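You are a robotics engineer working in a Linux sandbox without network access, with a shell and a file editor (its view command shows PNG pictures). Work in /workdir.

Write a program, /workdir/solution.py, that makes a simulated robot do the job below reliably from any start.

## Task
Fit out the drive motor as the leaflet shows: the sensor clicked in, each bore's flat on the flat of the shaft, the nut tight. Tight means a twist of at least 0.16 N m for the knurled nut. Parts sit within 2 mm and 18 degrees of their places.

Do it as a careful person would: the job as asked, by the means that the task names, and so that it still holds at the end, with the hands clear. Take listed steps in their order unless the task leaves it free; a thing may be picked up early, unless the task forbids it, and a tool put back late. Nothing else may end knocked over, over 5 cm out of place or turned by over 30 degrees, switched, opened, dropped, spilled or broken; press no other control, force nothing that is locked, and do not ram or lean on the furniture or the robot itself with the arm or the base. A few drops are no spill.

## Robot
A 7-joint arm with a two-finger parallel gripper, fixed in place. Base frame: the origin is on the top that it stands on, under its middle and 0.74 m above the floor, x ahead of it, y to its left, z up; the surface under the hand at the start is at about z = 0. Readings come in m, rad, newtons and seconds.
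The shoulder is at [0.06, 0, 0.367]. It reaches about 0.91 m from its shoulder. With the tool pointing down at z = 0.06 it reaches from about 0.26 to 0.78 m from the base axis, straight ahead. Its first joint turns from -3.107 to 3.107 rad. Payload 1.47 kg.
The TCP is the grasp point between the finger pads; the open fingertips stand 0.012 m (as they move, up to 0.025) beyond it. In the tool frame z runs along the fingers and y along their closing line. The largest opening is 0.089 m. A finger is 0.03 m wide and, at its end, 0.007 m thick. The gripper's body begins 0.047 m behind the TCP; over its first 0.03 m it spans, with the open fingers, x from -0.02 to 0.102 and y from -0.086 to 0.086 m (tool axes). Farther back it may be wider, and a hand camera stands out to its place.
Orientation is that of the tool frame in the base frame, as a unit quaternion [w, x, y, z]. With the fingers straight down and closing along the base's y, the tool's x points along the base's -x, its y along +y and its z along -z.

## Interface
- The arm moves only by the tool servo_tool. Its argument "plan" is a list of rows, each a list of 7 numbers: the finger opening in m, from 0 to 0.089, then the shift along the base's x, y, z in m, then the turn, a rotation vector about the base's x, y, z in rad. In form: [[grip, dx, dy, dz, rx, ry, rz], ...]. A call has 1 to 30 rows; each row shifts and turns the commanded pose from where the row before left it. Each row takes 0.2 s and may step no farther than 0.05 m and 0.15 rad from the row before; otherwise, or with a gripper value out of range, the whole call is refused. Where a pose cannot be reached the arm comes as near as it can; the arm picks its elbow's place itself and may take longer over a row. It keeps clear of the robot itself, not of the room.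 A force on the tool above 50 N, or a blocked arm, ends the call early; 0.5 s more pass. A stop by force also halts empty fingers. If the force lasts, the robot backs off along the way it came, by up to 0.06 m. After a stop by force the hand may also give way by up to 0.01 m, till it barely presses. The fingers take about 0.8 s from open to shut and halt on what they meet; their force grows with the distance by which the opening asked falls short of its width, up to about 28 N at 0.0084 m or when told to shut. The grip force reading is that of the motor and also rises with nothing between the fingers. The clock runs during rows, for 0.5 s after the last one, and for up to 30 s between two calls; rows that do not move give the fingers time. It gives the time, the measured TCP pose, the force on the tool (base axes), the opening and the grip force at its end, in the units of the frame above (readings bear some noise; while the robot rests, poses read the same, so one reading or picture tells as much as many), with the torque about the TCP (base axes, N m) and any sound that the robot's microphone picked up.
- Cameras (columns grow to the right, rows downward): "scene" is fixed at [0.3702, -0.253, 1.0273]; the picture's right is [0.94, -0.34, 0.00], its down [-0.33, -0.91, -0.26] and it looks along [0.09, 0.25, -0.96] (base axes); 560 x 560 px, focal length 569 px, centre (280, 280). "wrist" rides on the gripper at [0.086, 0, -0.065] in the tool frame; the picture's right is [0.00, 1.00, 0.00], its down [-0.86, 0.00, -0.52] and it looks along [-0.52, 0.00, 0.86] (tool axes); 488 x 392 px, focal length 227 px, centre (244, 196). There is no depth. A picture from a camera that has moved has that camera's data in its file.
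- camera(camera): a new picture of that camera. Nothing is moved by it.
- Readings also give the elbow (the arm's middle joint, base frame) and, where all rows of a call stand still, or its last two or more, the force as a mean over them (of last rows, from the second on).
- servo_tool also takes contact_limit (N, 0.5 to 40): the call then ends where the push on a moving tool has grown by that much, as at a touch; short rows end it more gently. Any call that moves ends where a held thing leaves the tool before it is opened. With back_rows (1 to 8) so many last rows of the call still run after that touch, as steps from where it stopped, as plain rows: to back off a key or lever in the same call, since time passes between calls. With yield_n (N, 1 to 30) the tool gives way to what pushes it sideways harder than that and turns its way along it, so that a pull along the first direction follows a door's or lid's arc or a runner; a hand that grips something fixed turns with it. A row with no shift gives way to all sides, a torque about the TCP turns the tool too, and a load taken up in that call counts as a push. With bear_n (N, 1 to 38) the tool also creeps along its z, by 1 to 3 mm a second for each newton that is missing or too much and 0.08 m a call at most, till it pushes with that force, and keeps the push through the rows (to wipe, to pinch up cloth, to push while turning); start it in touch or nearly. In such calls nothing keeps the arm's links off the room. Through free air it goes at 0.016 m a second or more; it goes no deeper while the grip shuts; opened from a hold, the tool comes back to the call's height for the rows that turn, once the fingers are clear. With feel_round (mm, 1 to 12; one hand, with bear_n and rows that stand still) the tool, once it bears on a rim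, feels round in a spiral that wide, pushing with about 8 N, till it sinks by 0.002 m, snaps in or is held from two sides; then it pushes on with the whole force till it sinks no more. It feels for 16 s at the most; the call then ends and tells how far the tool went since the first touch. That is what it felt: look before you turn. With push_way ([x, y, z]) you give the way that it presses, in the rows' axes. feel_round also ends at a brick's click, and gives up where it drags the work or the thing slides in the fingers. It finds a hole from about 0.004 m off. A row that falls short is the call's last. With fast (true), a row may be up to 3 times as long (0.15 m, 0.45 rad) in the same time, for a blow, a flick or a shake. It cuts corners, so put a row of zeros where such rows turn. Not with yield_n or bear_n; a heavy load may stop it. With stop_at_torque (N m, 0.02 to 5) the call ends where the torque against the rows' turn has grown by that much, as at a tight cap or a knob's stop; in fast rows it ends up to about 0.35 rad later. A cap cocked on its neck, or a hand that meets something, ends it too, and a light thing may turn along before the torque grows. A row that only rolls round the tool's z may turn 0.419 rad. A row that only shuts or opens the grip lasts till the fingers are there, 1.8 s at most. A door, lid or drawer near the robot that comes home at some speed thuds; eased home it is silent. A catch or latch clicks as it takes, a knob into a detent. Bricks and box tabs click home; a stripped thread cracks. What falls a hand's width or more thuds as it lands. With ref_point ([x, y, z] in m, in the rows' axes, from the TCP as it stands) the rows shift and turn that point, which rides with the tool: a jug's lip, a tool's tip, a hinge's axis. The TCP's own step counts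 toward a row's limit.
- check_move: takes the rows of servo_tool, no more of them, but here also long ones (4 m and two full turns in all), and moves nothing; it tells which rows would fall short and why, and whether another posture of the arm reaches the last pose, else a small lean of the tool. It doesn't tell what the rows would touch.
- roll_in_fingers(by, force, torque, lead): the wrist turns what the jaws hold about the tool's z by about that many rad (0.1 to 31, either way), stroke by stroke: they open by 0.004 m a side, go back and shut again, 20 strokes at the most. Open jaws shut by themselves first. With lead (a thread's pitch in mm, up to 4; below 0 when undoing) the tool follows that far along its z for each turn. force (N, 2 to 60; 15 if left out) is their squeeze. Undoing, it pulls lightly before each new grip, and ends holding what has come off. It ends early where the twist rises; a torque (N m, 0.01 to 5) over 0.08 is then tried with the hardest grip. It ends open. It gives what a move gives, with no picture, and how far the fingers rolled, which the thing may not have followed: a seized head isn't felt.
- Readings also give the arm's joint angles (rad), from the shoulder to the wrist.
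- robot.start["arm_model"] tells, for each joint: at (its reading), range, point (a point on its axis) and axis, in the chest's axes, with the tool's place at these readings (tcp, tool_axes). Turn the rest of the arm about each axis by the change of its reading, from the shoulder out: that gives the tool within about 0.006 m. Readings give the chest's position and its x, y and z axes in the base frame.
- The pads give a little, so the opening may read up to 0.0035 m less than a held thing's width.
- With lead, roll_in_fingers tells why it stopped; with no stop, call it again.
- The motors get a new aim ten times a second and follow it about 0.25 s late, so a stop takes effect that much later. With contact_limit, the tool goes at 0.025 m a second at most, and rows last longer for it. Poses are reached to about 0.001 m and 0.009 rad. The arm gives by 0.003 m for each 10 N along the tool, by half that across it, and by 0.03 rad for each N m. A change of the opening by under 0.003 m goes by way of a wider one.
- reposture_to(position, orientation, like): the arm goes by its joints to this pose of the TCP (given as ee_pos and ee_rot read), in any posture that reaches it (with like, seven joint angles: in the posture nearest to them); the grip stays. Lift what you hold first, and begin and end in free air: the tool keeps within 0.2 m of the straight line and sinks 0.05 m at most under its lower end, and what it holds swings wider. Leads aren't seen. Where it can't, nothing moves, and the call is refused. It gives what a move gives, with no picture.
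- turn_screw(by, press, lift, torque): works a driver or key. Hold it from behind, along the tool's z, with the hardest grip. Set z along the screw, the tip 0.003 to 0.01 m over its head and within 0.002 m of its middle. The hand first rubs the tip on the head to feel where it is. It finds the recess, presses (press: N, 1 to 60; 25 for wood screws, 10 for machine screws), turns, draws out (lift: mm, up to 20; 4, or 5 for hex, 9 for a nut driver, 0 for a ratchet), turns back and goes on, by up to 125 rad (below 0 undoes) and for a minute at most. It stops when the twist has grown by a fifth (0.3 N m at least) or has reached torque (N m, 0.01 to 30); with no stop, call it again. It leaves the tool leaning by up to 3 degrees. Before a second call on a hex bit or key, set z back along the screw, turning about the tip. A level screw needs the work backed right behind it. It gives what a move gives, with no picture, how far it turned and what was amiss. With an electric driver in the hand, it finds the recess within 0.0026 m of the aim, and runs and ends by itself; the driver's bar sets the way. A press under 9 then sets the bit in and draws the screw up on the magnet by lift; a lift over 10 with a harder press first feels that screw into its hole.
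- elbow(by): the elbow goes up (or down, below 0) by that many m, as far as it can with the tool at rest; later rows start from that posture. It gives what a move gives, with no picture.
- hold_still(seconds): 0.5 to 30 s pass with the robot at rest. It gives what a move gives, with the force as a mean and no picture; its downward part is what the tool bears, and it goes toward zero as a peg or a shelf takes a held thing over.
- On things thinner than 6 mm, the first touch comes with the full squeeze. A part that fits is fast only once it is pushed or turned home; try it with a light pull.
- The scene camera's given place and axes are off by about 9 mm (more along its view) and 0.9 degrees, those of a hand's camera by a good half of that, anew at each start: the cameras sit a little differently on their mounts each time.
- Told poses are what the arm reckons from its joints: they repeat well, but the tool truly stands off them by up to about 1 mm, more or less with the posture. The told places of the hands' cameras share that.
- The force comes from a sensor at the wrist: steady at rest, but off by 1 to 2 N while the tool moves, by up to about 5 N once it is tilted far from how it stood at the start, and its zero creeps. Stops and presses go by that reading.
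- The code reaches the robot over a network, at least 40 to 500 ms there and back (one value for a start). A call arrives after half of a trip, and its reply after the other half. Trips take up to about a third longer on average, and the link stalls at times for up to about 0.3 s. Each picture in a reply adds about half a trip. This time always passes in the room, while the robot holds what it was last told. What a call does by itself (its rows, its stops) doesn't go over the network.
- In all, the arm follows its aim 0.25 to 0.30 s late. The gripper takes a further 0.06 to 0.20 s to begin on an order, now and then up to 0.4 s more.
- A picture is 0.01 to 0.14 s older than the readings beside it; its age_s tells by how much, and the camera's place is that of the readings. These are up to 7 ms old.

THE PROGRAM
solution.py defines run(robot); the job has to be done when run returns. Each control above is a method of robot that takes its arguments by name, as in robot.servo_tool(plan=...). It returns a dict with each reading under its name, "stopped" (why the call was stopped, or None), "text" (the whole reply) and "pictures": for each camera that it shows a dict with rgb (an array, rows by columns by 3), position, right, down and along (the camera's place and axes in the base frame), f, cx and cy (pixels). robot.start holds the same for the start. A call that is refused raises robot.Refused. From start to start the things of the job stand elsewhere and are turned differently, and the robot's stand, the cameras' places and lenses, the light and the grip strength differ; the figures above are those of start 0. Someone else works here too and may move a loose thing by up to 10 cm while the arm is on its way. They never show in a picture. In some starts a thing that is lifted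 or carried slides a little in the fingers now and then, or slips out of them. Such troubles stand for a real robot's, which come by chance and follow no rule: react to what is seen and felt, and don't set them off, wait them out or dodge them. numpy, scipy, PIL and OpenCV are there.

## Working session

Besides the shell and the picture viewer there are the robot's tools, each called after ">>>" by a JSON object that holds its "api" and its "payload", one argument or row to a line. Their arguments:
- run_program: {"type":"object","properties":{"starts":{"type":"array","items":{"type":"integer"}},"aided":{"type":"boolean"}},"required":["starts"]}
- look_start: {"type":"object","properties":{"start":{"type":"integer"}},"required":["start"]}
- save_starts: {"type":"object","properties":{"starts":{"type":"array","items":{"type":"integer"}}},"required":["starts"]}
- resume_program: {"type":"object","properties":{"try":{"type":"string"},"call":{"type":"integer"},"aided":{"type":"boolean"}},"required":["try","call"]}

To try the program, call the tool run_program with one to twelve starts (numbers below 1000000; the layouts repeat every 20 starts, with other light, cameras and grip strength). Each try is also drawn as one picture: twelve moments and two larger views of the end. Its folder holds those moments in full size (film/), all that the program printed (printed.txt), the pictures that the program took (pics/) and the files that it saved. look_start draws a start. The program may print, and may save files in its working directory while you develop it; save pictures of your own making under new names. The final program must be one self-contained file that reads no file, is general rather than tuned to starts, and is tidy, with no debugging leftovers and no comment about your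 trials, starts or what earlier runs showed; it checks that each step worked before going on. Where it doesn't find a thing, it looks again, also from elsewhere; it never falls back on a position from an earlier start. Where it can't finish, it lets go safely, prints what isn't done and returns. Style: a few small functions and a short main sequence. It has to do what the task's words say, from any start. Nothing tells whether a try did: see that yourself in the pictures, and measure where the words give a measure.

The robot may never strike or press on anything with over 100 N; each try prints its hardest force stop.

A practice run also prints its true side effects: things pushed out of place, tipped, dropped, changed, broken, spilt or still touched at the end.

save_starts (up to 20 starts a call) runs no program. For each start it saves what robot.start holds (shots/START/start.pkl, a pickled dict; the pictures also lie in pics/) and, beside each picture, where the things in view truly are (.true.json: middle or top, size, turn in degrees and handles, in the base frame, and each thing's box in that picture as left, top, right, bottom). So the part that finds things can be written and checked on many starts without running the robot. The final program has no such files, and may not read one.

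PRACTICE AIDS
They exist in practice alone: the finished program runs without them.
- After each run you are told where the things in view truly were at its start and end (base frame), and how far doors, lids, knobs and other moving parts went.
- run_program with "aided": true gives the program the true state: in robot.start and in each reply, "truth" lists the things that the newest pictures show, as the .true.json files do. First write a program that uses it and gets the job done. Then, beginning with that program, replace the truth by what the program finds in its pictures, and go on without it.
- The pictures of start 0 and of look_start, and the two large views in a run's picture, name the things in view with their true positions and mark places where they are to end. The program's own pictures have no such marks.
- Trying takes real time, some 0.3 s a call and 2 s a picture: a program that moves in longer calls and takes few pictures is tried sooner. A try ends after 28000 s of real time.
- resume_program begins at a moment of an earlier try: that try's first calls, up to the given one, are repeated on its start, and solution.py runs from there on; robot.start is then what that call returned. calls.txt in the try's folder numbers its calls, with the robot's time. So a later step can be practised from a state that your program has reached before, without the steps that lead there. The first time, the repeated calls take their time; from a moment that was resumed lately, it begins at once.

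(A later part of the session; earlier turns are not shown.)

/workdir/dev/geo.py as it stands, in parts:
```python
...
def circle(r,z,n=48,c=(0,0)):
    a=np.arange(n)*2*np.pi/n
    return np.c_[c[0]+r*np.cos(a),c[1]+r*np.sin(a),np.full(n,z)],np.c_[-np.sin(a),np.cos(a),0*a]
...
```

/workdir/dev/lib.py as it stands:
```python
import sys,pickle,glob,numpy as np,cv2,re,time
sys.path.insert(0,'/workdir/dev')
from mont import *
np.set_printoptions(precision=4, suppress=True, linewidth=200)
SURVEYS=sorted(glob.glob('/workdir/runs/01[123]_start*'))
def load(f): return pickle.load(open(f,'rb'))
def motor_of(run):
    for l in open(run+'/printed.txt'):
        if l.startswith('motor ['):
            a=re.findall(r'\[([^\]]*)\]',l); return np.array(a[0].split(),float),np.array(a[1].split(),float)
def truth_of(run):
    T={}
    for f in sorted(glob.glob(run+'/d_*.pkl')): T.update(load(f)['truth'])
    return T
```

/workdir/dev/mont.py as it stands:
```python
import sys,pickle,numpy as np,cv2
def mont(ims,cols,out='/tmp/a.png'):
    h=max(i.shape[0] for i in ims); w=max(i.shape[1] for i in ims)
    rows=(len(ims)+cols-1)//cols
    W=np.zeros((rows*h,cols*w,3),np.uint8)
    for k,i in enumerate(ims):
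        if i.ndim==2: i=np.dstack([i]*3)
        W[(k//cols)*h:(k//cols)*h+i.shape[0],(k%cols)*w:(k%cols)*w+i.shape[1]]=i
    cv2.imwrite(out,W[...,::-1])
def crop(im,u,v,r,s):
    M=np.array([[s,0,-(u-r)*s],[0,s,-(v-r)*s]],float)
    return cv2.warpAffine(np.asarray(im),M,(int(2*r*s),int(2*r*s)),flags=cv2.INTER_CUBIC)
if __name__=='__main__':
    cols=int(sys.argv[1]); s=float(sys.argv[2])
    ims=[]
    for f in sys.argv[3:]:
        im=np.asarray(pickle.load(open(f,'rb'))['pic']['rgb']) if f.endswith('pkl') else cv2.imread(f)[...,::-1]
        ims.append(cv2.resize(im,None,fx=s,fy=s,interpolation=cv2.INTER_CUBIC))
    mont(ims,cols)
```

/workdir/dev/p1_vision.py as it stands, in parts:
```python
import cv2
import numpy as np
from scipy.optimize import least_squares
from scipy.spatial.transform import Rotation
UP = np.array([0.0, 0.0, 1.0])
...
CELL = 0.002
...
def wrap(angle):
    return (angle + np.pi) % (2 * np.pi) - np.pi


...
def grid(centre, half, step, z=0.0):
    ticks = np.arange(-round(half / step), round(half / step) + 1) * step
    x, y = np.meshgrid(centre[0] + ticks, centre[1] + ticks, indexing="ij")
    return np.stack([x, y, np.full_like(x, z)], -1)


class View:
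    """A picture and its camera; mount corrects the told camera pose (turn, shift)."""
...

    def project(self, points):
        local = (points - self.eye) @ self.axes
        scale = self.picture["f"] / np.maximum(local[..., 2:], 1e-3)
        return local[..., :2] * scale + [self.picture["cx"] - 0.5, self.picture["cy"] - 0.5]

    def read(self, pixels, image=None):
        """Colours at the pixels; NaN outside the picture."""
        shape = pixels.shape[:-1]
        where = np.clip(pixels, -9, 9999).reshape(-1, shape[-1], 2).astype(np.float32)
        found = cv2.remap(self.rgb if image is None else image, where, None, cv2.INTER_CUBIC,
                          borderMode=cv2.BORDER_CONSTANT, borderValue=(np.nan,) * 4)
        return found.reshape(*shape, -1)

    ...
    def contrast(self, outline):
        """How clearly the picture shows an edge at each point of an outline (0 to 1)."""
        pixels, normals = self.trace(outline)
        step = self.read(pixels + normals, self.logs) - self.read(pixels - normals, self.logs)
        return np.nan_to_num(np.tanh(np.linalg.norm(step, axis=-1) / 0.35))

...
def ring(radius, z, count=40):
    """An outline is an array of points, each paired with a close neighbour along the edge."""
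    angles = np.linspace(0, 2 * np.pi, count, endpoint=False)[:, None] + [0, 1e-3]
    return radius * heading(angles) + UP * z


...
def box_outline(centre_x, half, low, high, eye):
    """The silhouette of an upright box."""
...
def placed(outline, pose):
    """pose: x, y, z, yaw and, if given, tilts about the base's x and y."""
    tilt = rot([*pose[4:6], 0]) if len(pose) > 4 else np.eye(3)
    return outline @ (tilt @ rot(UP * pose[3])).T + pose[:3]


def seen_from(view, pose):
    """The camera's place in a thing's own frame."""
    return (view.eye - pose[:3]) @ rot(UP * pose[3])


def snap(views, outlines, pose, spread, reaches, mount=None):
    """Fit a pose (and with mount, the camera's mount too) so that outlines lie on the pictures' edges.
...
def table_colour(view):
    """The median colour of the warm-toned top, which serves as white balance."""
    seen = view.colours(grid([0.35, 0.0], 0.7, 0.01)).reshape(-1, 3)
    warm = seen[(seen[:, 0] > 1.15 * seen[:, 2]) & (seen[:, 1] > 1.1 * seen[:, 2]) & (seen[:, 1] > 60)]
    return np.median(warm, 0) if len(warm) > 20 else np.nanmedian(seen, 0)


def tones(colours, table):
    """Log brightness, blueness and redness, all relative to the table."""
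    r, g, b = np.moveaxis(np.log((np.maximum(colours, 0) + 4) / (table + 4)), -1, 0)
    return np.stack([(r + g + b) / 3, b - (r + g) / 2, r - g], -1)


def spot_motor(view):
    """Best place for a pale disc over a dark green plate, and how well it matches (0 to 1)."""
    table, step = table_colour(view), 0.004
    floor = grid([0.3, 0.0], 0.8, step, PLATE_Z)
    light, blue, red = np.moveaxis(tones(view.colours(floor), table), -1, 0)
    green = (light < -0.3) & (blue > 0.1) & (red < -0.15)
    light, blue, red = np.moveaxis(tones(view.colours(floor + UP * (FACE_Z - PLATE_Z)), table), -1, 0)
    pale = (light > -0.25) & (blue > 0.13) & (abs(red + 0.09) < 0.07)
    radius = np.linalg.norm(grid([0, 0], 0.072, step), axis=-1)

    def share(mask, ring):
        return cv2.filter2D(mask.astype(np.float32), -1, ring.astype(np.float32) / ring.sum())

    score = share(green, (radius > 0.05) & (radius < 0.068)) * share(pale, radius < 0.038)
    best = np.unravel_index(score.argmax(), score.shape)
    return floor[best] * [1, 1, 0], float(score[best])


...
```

View /tmp/a.png

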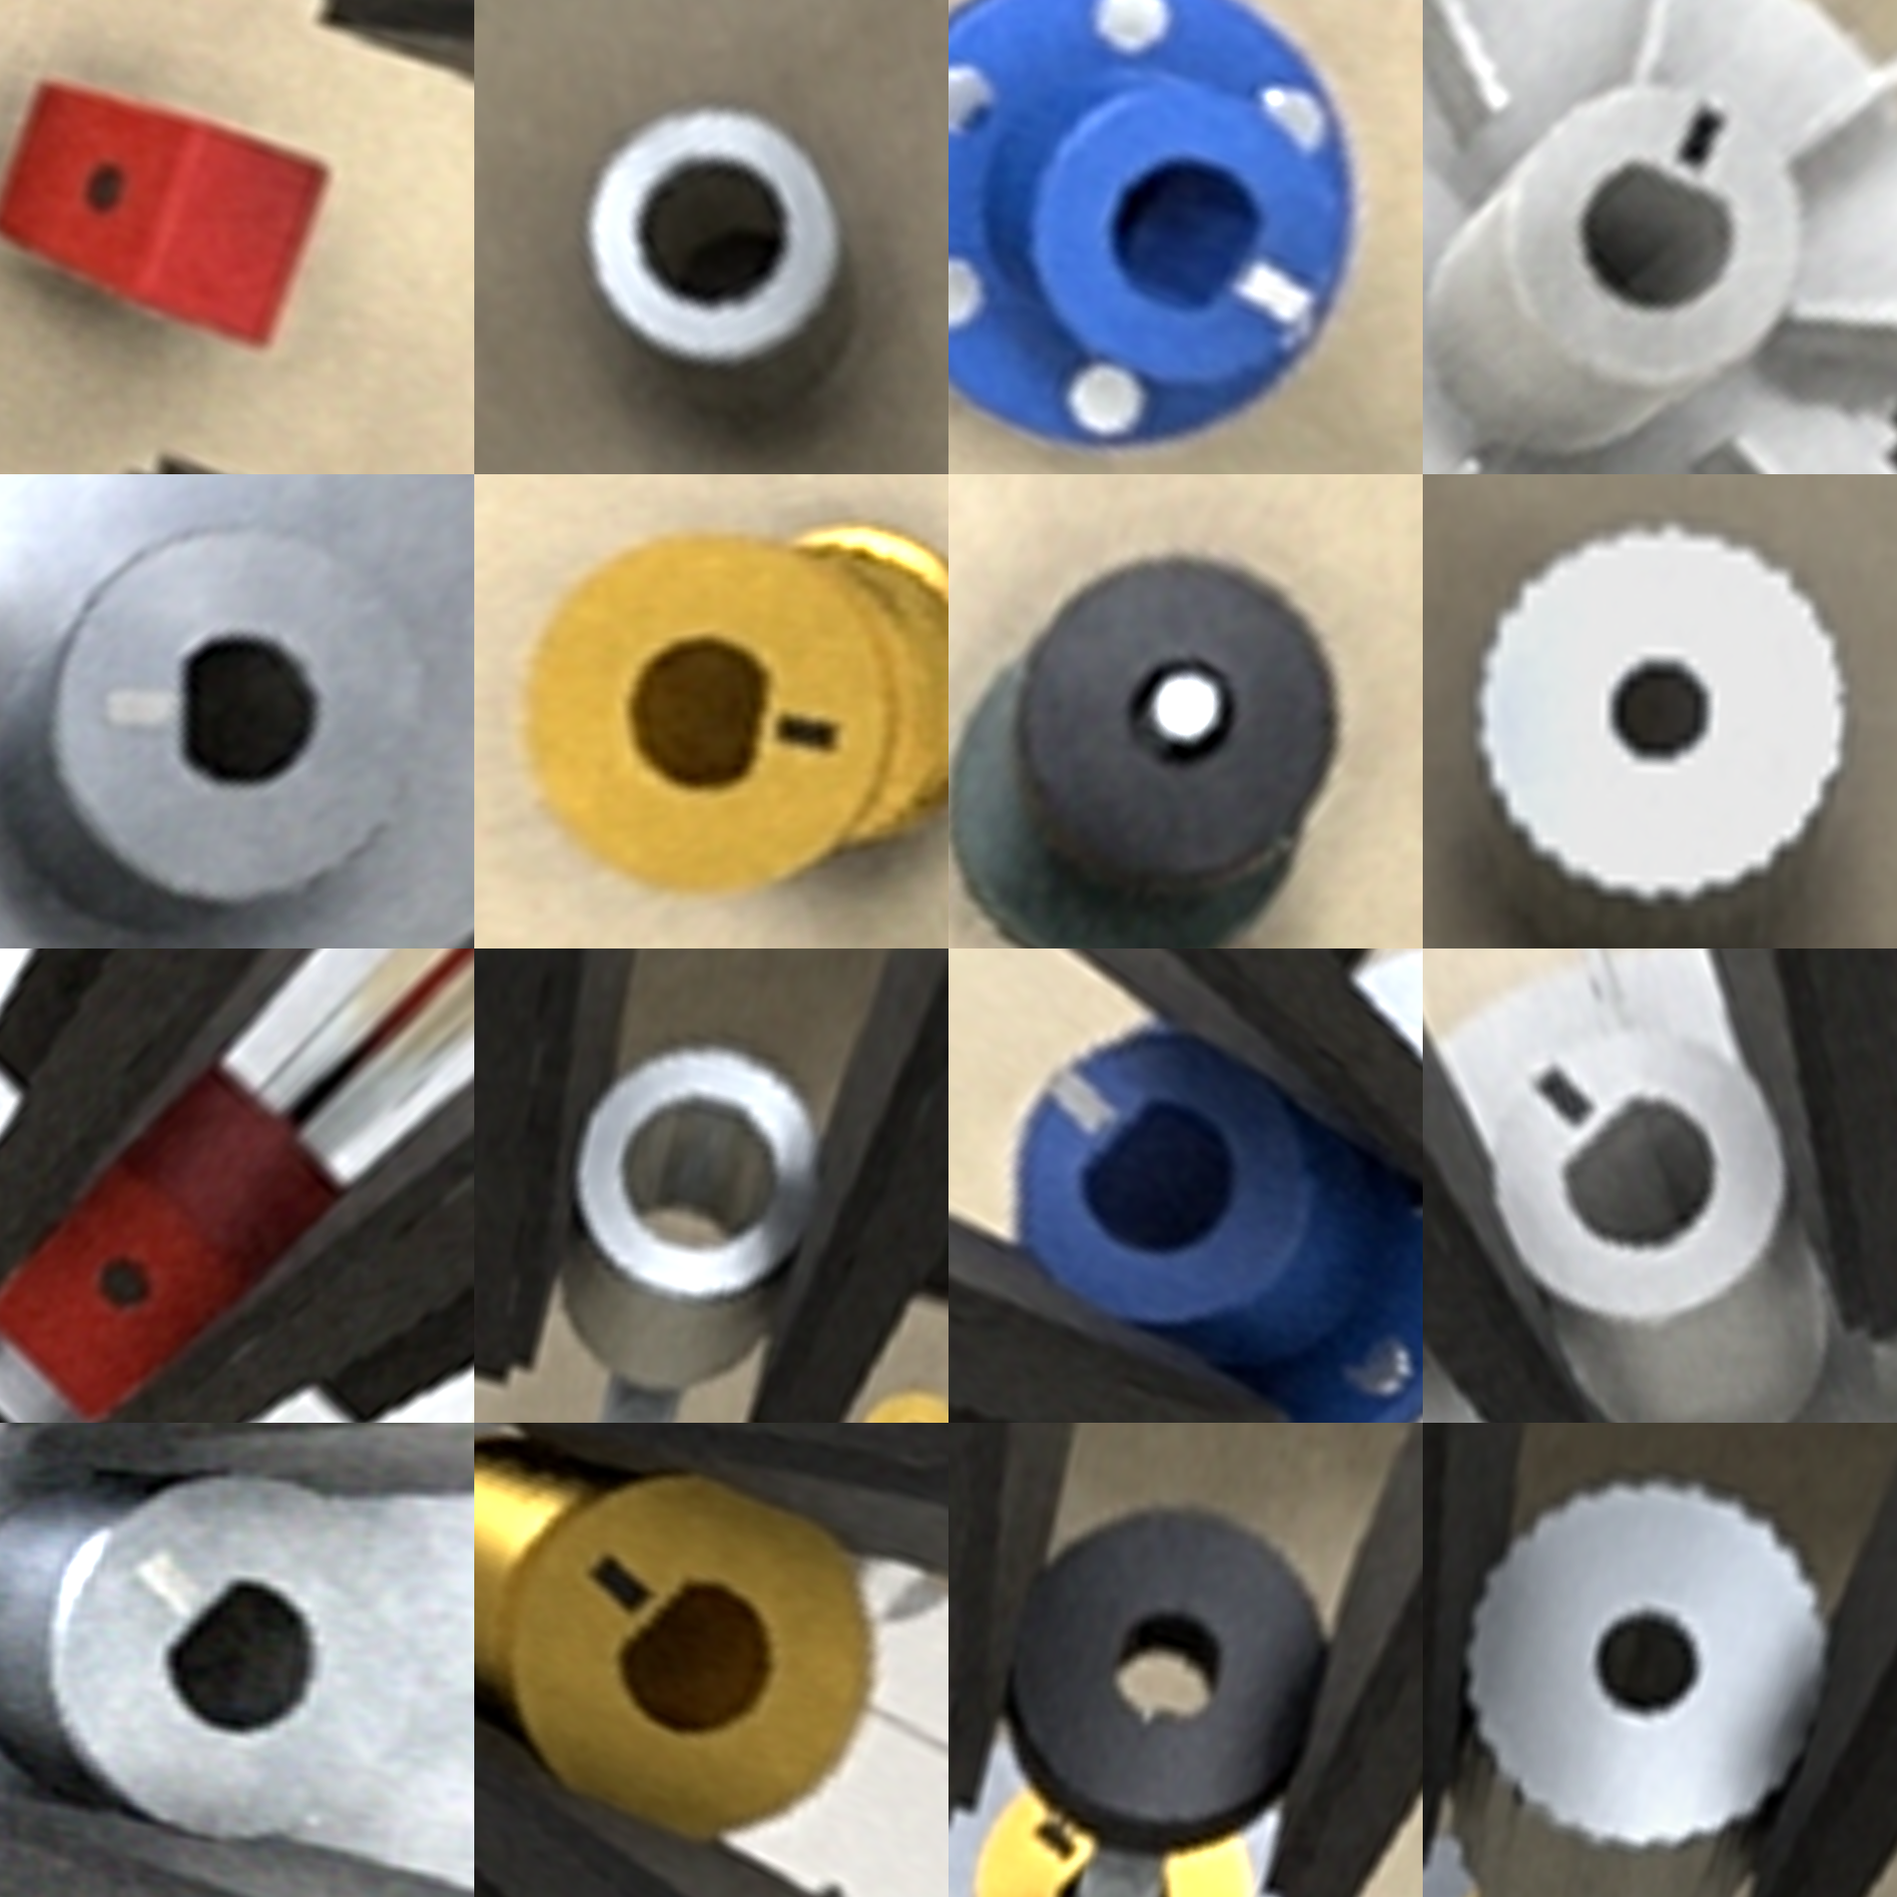

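```bash
cd /workdir; python3 - <<'E'
s=open('dev/p1_vision.py').read()
s=s.replace('''import cv2
import numpy as np
from scipy.optimize''','''from collections import namedtuple
from functools import cached_property

import cv2
import numpy as np
from scipy.ndimage import maximum_filter
from scipy.optimize''')
s=s.replace('''    def project(self, points):''','''    @cached_property
    def tone(self):
        """Each pixel's tones, relative to the table near it."""
        tone = tones(cv2.GaussianBlur(self.rgb, (0, 0), 0.7), table_colour(self)).astype(np.float32)
        weight = is_bare(tone).astype(np.float32)
        table = cv2.GaussianBlur(tone * weight[..., None], (0, 0), 15)
        return tone - table / (cv2.GaussianBlur(weight, (0, 0), 15)[..., None] + 0.01)

    def tones_at(self, points):
        return self.read(self.project(points), self.tone)

    def project(self, points):''')
s=s.replace('''def spot_motor(view):''','''def is_bare(tone):
    light, blue, red = np.moveaxis(tone, -1, 0)
    return (light > -0.9) & (blue > -0.28) & (blue < 0.1) & (abs(red) < 0.14)


def spot_motor(view):''')
open('dev/p1_vision.py','w').write(s)
E
cat > dev/p3_parts.py <<'E'


# rim and deck: outer radius and its height; hub: gripped radius; tip: fingertips over the part's foot;
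# seat: height of its foot on the motor; tone: its look against the table.
Part = namedtuple("Part", "name rim deck hub height bore keyed tip seat tone")
SENSOR, SPACER, DISC, FAN, FLYWHEEL, PULLEY, WASHER, NUT = PARTS = (
    Part("speed sensor", 0.0095, 0.023, 0.008, 0.023, 0.0, True, 0.012, 0.085, (-0.54, -0.38, 0.86)),
    Part("shaft spacer", 0.010, 0.010, 0.010, 0.010, 0.0061, False, 0.002, 0.088, (-0.05, 0.2, -0.08)),
    Part("magnet disc", 0.021, 0.004, 0.012, 0.013, 0.0061, True, 0.0055, 0.098, (-0.54, 0.89, -0.41)),
    Part("cooling fan", 0.038, 0.002, 0.012, 0.020, 0.0061, True, 0.013, 0.111, (0.23, 0.2, -0.07)),
    Part("iron flywheel", 0.044, 0.014, 0.015, 0.024, 0.0061, True, 0.0155, 0.131, (0.1, 0.26, -0.1)),
    Part("belt pulley", 0.0145, 0.020, 0.0145, 0.020, 0.0061, True, 0.004, 0.155, (-0.1, -0.61, 0.11)),
    Part("thrust washer", 0.013, 0.004, 0.013, 0.004, 0.0042, False, -0.002, 0.175, (-1.2, 0.23, -0.11)),
    Part("knurled nut", 0.015, 0.014, 0.015, 0.014, 0.004, False, 0.002, 0.179, (0.28, 0.23, -0.1)))
FLAT_Y, WASHER_STAND = -0.0046, 0.012
Thing = namedtuple("Thing", "place radius likeness")


def spot_things(view):
    """Small things that stand on bare table, each with its likeness (0 to 1) to every part."""
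    floor = grid(view.eye, 0.56, CELL, 0.01)
    tone = view.tones_at(floor)
    bare = is_bare(tone)
    depth = CELL * cv2.distanceTransform((~bare).astype(np.uint8), cv2.DIST_L2, cv2.DIST_MASK_PRECISE)
    smooth, things = cv2.GaussianBlur(depth, (0, 0), 1.5), []
    for i, j in np.argwhere((smooth == maximum_filter(smooth, 7)) & (depth > 0.004) & (depth < 0.06)):
        near = np.s_[max(i - 40, 0):i + 41, max(j - 40, 0):j + 41]
        away = np.linalg.norm(floor[near] - floor[i, j], axis=-1)
        radius = depth[near][away < 1.5 * CELL].max()
        free = bare[near][(away > radius + 0.004) & (away < radius + 0.012)].mean()
        colour = np.median(tone[near][away < 0.9 * radius], 0)
        misfits = [np.r_[(colour - part.tone) / [0.35, 0.1, 0.1] / (1 + abs(np.array(part.tone))),
                         (radius - part.rim - 0.0005) / 0.0025, (1 - free) / 0.25] for part in PARTS]
        likeness = np.exp(-0.5 * (np.array(misfits) ** 2).sum(1))
        if likeness.max() > 0.01 and np.isfinite(tone[near][away < radius + 0.004]).all():
            things.append(Thing(floor[i, j] * [1, 1, 0], radius, dict(zip(PARTS, likeness))))
    return things


def part_outline(part, eye):
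    if part is SENSOR:
        return box_outline(0, (0.006, 0.008), 0, part.height, eye)
    bore = ring(part.bore, part.height, 32)
    if part.keyed:
        bore[..., 1] = np.maximum(bore[..., 1], FLAT_Y)
    rim = [ring(part.rim, part.deck, 32)] if part.rim > part.hub else []
    return np.vstack([ring(part.hub, part.height, 32), bore, *rim])


def flat_yaw(view, part, pose):
    """The yaw at which the paint mark and the bore's flat show best, and by how much it leads."""
    yaws = np.radians(np.arange(360))

    def logs(xs, ys):
        spots = np.array([[x, y, part.height] for x in xs for y in ys])
        points = np.array([placed(spots, np.r_[pose[:3], yaw, pose[4:]]) for yaw in yaws])
        return view.read(view.project(points), view.logs).mean(1)

    along = (-0.007, -0.008, -0.009, -0.010)
    mark, left, right = (logs(xs, along) for xs in ((-0.0006, 0, 0.0006), (-0.003,), (0.003,)))
    ridge = np.sqrt(np.maximum(((mark - left) * (mark - right)).sum(1), 0))
    flat = logs((-0.002, -0.001, 0.001, 0.002), (-0.0051,)).mean(1)
    score = np.nan_to_num(ridge + 0.5 * flat)
    best = score.argmax()
    return yaws[best], score[best] - score[abs(wrap(yaws - yaws[best])) > 0.7].max()


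def fit_part(view, part, guess, reach, spread):
    """A part's pose (foot, yaw, tilts) within reach of a guess, and the quality of the fit (0 to 1)."""
    shifts = grid([0, 0], reach, 0.0007).reshape(-1, 3)
    poses = [np.r_[guess[:3], guess[3] + turn, guess[4:]] for turn in np.arange(-1.5, 1.6, 0.1)]
    poses = poses if part is SENSOR and spread[3] > 0.1 else [guess]
    scores = [view.contrast(placed(part_outline(part, seen_from(view, pose)), pose) + shifts[:, None, None]).mean(1)
              for pose in poses]
    turn, shift = np.unravel_index(np.argmax(scores), np.shape(scores))
    pose = poses[turn] + np.r_[shifts[shift], 0, 0, 0]
    for reaches in ((2,), (1.5, 1.5)):
        pose, quality = snap([view], [part_outline(part, seen_from(view, pose))], pose, spread, reaches)
        if part.keyed and part.bore:
            pose[3], lead = flat_yaw(view, part, pose)
    return pose, quality
E
cat > /tmp/g.py <<'E'
exec(open('dev/lib.py').read())
for f in ('p1_vision','p2_hand','p3_parts'): exec(open(f'dev/{f}.py').read())
# coarse check
for run in SURVEYS:
    m,mount=motor_of(run); T=truth_of(run); things=[]
    for f in sorted(glob.glob(run+'/d_*wrist_survey*')):
        d=load(f); things+=spot_things(View(d['pic'],d['mount']))
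    out=[]
    for p in PARTS:
        sc=[sum(o.likeness[p] for o in things if np.linalg.norm(o.place-t.place)<0.015) for t in things]
        e=[np.linalg.norm(t.place[:2]-T[p.name]['centre'][:2]) for t in things]
        out.append('%.1f/%.1f'%(max([s for s,x in zip(sc,e) if x<0.02],default=0),max([s for s,x in zip(sc,e) if x>0.02])))
    junk=[t for t in things if min(np.linalg.norm(t.place[:2]-T[p.name]['centre'][:2]) for p in PARTS)>0.02]
    print(run[-7:],*out,len(junk),[round(np.linalg.norm(t.place-m[:3]),2) for t in junk])
mount=np.array([-6.4,5.5,-1.7,0.2,4.4,2.3])*1e-3
ims=[]
for tag in ('above','held'):
  for part,f in zip(PARTS,sorted(glob.glob(f'runs/007_start15/d_*{tag}*'))):
    d=load(f); v=View(d['pic'],mount); p=np.array(d['read']['ee_pos'])
    z=p[2]-0.025-(0.04 if tag=='above' else part.tip)
    g=np.array([p[0]+0.003,p[1]-0.002,z,0,0,0]); t0=time.time()
    pose,q=fit_part(v,part,g,0.008,np.array([0.003,0.003,1e-4 if tag=='above' else 0.003,0.2 if part is SENSOR else 1e-3,1e-3,1e-3]))
    print(tag,part.name,((pose[:3]-[p[0],p[1],z])*1000).round(2),np.degrees(wrap(pose[3])).round(1),round(q,2),round(time.time()-t0,2), flat_yaw(v,part,pose)[1] if part.keyed else '')
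    c=v.project(pose[:3]+UP*part.height/2); r=max(part.rim*2300,35); s=240/r; im=crop(v.rgb.astype(np.uint8),c[0],c[1],r,s).copy()
    for u in v.project(placed(part_outline(part,seen_from(v,pose)),pose)[:,0]): cv2.circle(im,tuple(((u-c+r)*s).round().astype(int)),2,(0,255,0),-1)
    ims.append(im)
mont(ims,4)
E
python3 /tmp/g.py; grep -o "turned[^;]*" runs/007_start15/printed.txt | head
```

```text
_start0 3.3/0.0 2.9/0.9 2.7/0.0 3.9/0.1 2.7/0.2 2.6/0.0 2.9/0.9 3.2/0.2 4 [np.float64(0.37), np.float64(0.35), np.float64(0.56), np.float64(0.59)]
_start1 3.8/0.0 2.9/0.6 2.4/0.0 2.9/0.1 2.8/0.1 1.9/0.0 2.9/0.8 2.3/0.5 0 []
_start2 2.7/0.0 2.6/0.1 2.8/0.0 2.9/0.1 2.9/0.2 2.3/0.0 2.9/0.4 2.3/0.1 0 []
_start3 2.5/0.0 1.0/0.2 2.4/0.0 2.9/0.2 2.9/0.1 3.8/0.0 2.9/0.2 2.7/0.7 6 [np.float64(0.41), np.float64(0.36), np.float64(0.35), np.float64(0.37), np.float64(0.33), np.float64(0.34)]
start24 2.5/0.0 1.1/0.3 2.8/0.0 3.0/0.0 1.9/0.1 2.5/0.0 2.8/0.4 3.9/0.0 1 [np.float64(0.58)]
start25 3.1/0.0 2.9/0.4 2.1/0.0 2.9/0.0 2.5/0.2 2.5/0.0 3.8/0.6 3.9/0.3 2 [np.float64(0.6), np.float64(0.41)]
start26 3.2/0.0 2.0/0.4 3.2/0.0 2.9/0.1 2.7/0.2 2.2/0.0 2.9/0.5 2.8/0.2 1 [np.float64(0.57)]
start27 3.5/0.0 2.0/0.8 2.6/0.0 2.9/0.1 2.5/0.1 2.8/0.0 2.9/0.8 2.3/0.1 1 [np.float64(0.41)]
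start28 1.3/0.0 2.2/0.1 2.3/0.0 3.0/0.1 1.5/0.1 2.8/0.0 2.8/0.3 2.1/0.1 2 [np.float64(0.4), np.float64(0.52)]
start29 1.3/0.0 1.6/0.2 3.6/0.0 2.9/0.2 2.4/0.3 1.4/0.0 3.9/0.3 2.8/0.6 3 [np.float64(0.35), np.float64(0.49), np.float64(0.58)]
start30 3.7/0.0 3.9/0.1 2.5/0.0 3.0/0.1 2.6/0.1 3.4/0.0 2.9/0.6 2.9/0.3 0 []
start31 3.2/0.0 2.7/0.5 2.6/0.0 2.8/0.1 2.8/0.1 2.9/0.0 3.0/0.6 2.6/0.1 0 []
start32 3.2/0.0 3.8/1.3 2.4/0.0 3.0/0.1 1.6/0.1 2.8/0.0 2.8/1.3 2.5/0.4 5 [np.float64(0.35), np.float64(0.59), np.float64(0.35), np.float64(0.59), np.float64(0.73)]
start33 2.6/0.0 1.7/0.2 2.3/0.0 3.0/0.2 2.9/0.1 2.3/0.0 2.9/0.4 2.7/0.1 1 [np.float64(0.64)]
start34 2.9/0.0 2.5/0.7 2.5/0.0 1.9/0.2 2.2/0.0 1.8/0.0 2.9/0.6 3.5/0.3 5 [np.float64(0.34), np.float64(0.31), np.float64(0.39), np.float64(0.37), np.float64(0.59)]
start35 2.8/0.3 1.8/1.3 3.2/0.0 4.0/0.2 2.9/0.2 2.8/0.0 2.8/0.5 1.6/0.1 29 [np.float64(0.41), np.float64(0.56), np.float64(0.55), np.float64(0.6), np.float64(0.54), np.float64(0.59), np.float64(0.58), np.float64(0.59), np.float64(0.59), np.float64(0.34), np.float64(0.41), np.float64(0.25), np.float64(0.6), np.float64(0.51), np.float64(0.54), np.float64(0.43), np.float64(0.43), np.float64(0.49), np.float64(0.51), np.float64(0.51), np.float64(0.67), np.float64(0.58), np.float64(0.67), np.float64(0.56), np.float64(0.73), np.float64(0.57), np.float64(0.42), np.float64(0.59), np.float64(0.58)]
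start36 2.4/0.0 2.6/0.1 2.9/0.0 3.0/0.1 3.8/0.1 2.6/0.0 3.6/0.4 1.5/0.5 4 [np.float64(0.58), np.float64(0.6), np.float64(0.58), np.float64(0.6)]
start37 2.1/0.0 3.7/0.3 2.7/0.0 3.0/0.2 3.2/0.1 2.2/0.0 2.9/0.4 3.8/0.3 1 [np.float64(0.36)]
start38 2.1/0.0 2.4/0.0 3.2/0.0 3.9/0.0 2.4/0.3 3.1/0.0 2.9/0.4 2.2/0.1 0 []
start39 2.4/0.5 2.7/0.6 2.4/0.0 1.9/0.0 2.3/0.1 2.6/0.0 2.9/0.4 3.0/0.2 50 [np.float64(0.46), np.float64(0.42), np.float64(0.42), np.float64(0.41), np.float64(0.5), np.float64(0.52), np.float64(0.46), np.float64(0.46), np.float64(0.46), np.float64(0.49), np.float64(0.48), np.float64(0.47), np.float64(0.51), np.float64(0.53), np.float64(0.58), np.float64(0.53), np.float64(0.56), np.float64(0.61), np.float64(0.6), np.float64(0.66), np.float64(0.6), np.float64(0.66), np.float64(0.63), np.float64(0.69), np.float64(0.38), np.float64(0.37), np.float64(0.27), np.float64(0.49), np.float64(0.44), np.float64(0.36), np.float64(0.44), np.float64(0.36), np.float64(0.57), np.float64(0.53), np.float64(0.6), np.float64(0.65), np.float64(0.65), np.float64(0.68), np.float64(0.56), np.float64(0.58), np.float64(0.68), np.float64(0.7), np.float64(0.74), np.float64(0.56), np.float64(0.58), np.float64(0.79), np.float64(0.66), np.float64(0.33), np.float64(0.04), np.float64(0.57)]
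above speed sensor [ 0.15  0.56 -0.15] 71.4 0.77 0.17 0.14419484
above shaft spacer [-0.44  0.12 -0.16] -0.0 0.94 0.02 
above magnet disc [-0.29 -0.12 -0.09] 145.0 0.73 0.09 1.5857127
above cooling fan [-0.08 -0.41  0.31] -115.0 0.56 0.09 2.3604722
above iron flywheel [ 0.01  0.2  -0.08] -3.0 0.59 0.08 0.5683367
above belt pulley [ 0.21 -0.55 -0.06] 169.0 0.94 0.07 2.1280918
above thrust washer [ 0.49 -0.54 -0.04] -0.0 0.55 0.03 
above knurled nut [-0.23  0.03 -0.23] -0.0 0.73 0.02 
held speed sensor [-4.01  2.74 -4.12] -44.4 0.88 0.17 1.8609109
held shaft spacer [-2.89 -0.45 -1.96] 0.0 0.94 0.03 
held magnet disc [-1.68 -3.72 -1.89] -46.0 0.67 0.08 1.1770217
held cooling fan [-0.74 -1.59  0.41] -45.0 0.5 0.1 2.0899556
held iron flywheel [-0.13  1.2  -1.04] -45.0 0.58 0.1 0.63708675
held belt pulley [-0.27 -1.46  0.08] -45.0 0.86 0.07 2.3809533
held thrust washer [-2.33 -0.57 -2.89] 0.0 0.83 0.02 
held knurled nut [-3.08 -0.04 -3.39] 0.0 0.92 0.03 
```

View /tmp/a.png

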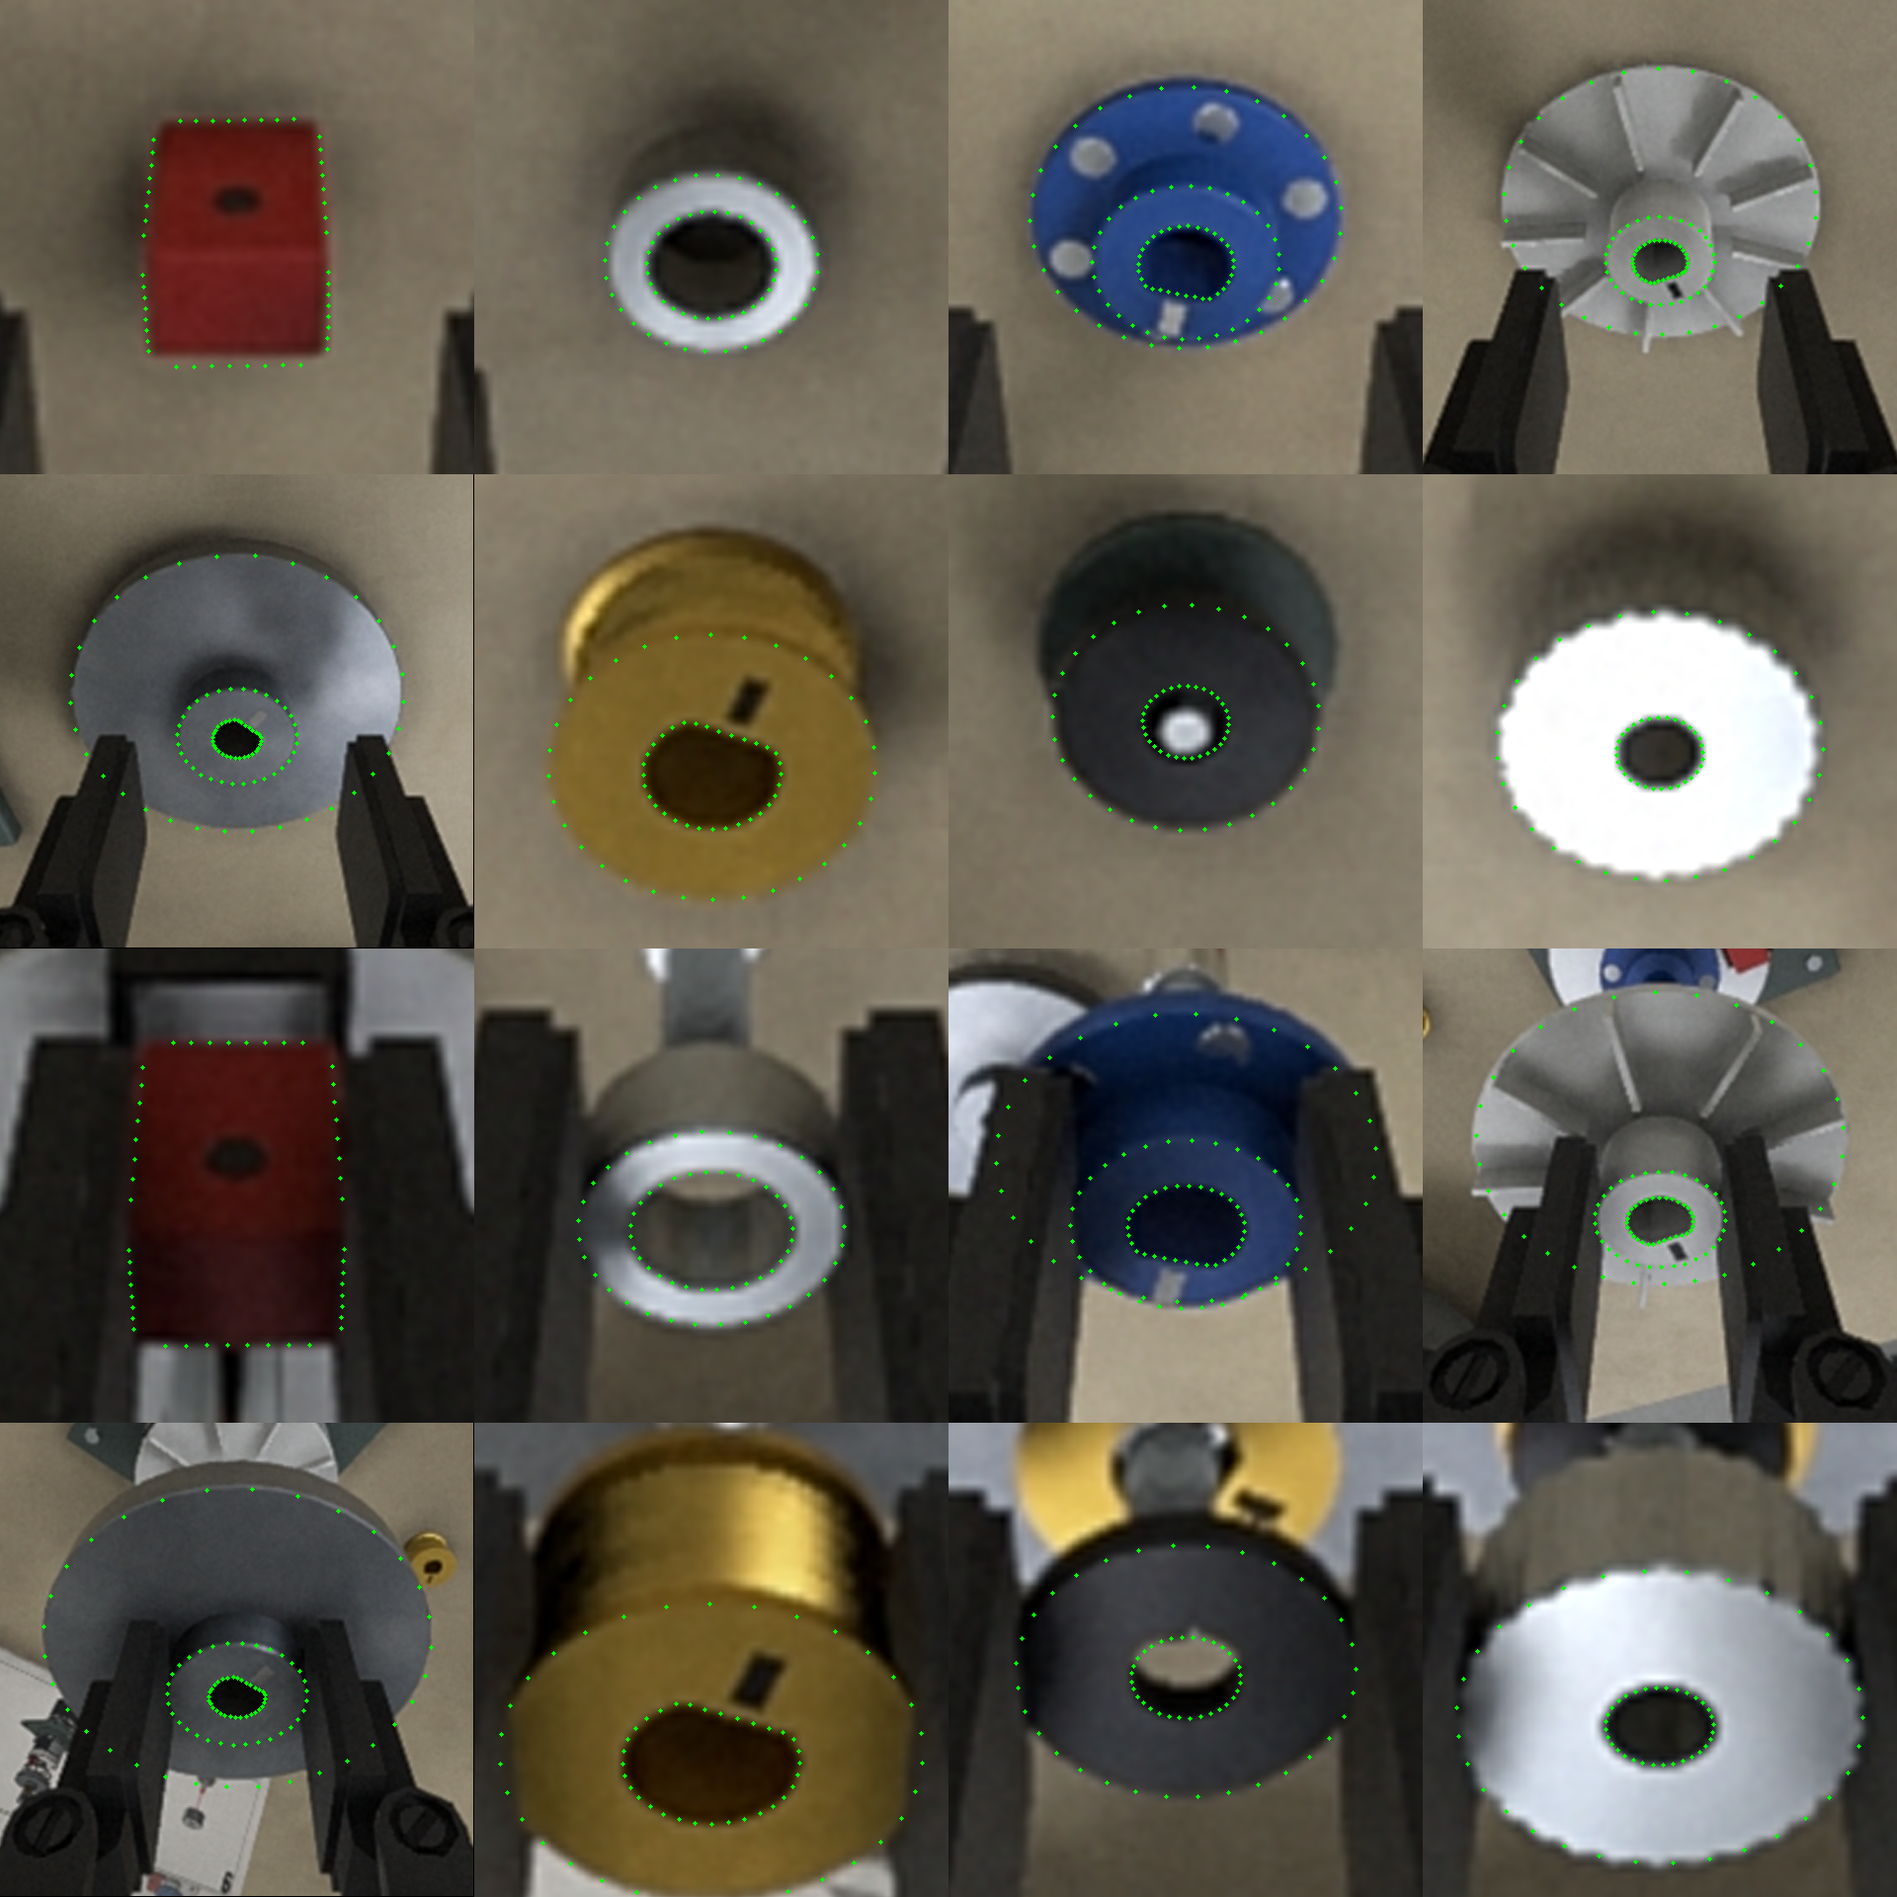

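```bash
cd /workdir; cat > /tmp/g.py <<'E'
exec(open('dev/lib.py').read())
for f in ('p1_vision','p2_hand','p3_parts'): exec(open(f'dev/{f}.py').read())
ims=[]
for run in [r for r in SURVEYS if r[-2:] in('35','39')]:
    for f in sorted(glob.glob(run+'/d_*wrist_survey*')):
        d=load(f); v=View(d['pic'],d['mount']); print(table_colour(v))
        im=v.rgb.astype(np.uint8).copy(); im[is_bare(v.tone)]=(0,90,0)
        ims.append(im[:330])
mont(ims,4)
E
python3 /tmp/g.py
```

```text
[162.4215 142.9044 112.0274]
[161.1618 143.2403 114.8354]
[160.9735 140.732  108.0533]
[158.8519 139.5588 111.963 ]
[152.233  133.9073 104.5426]
[163.7693 144.0807 112.4292]
[150.8606 138.9475 105.0365]
[158.99   148.2499 113.8597]
[143.9166 130.5074  94.8573]
[157.0631 148.3432 116.4048]
[156.6512 145.0262 110.5479]
[146.4288 135.3983 102.8722]
```

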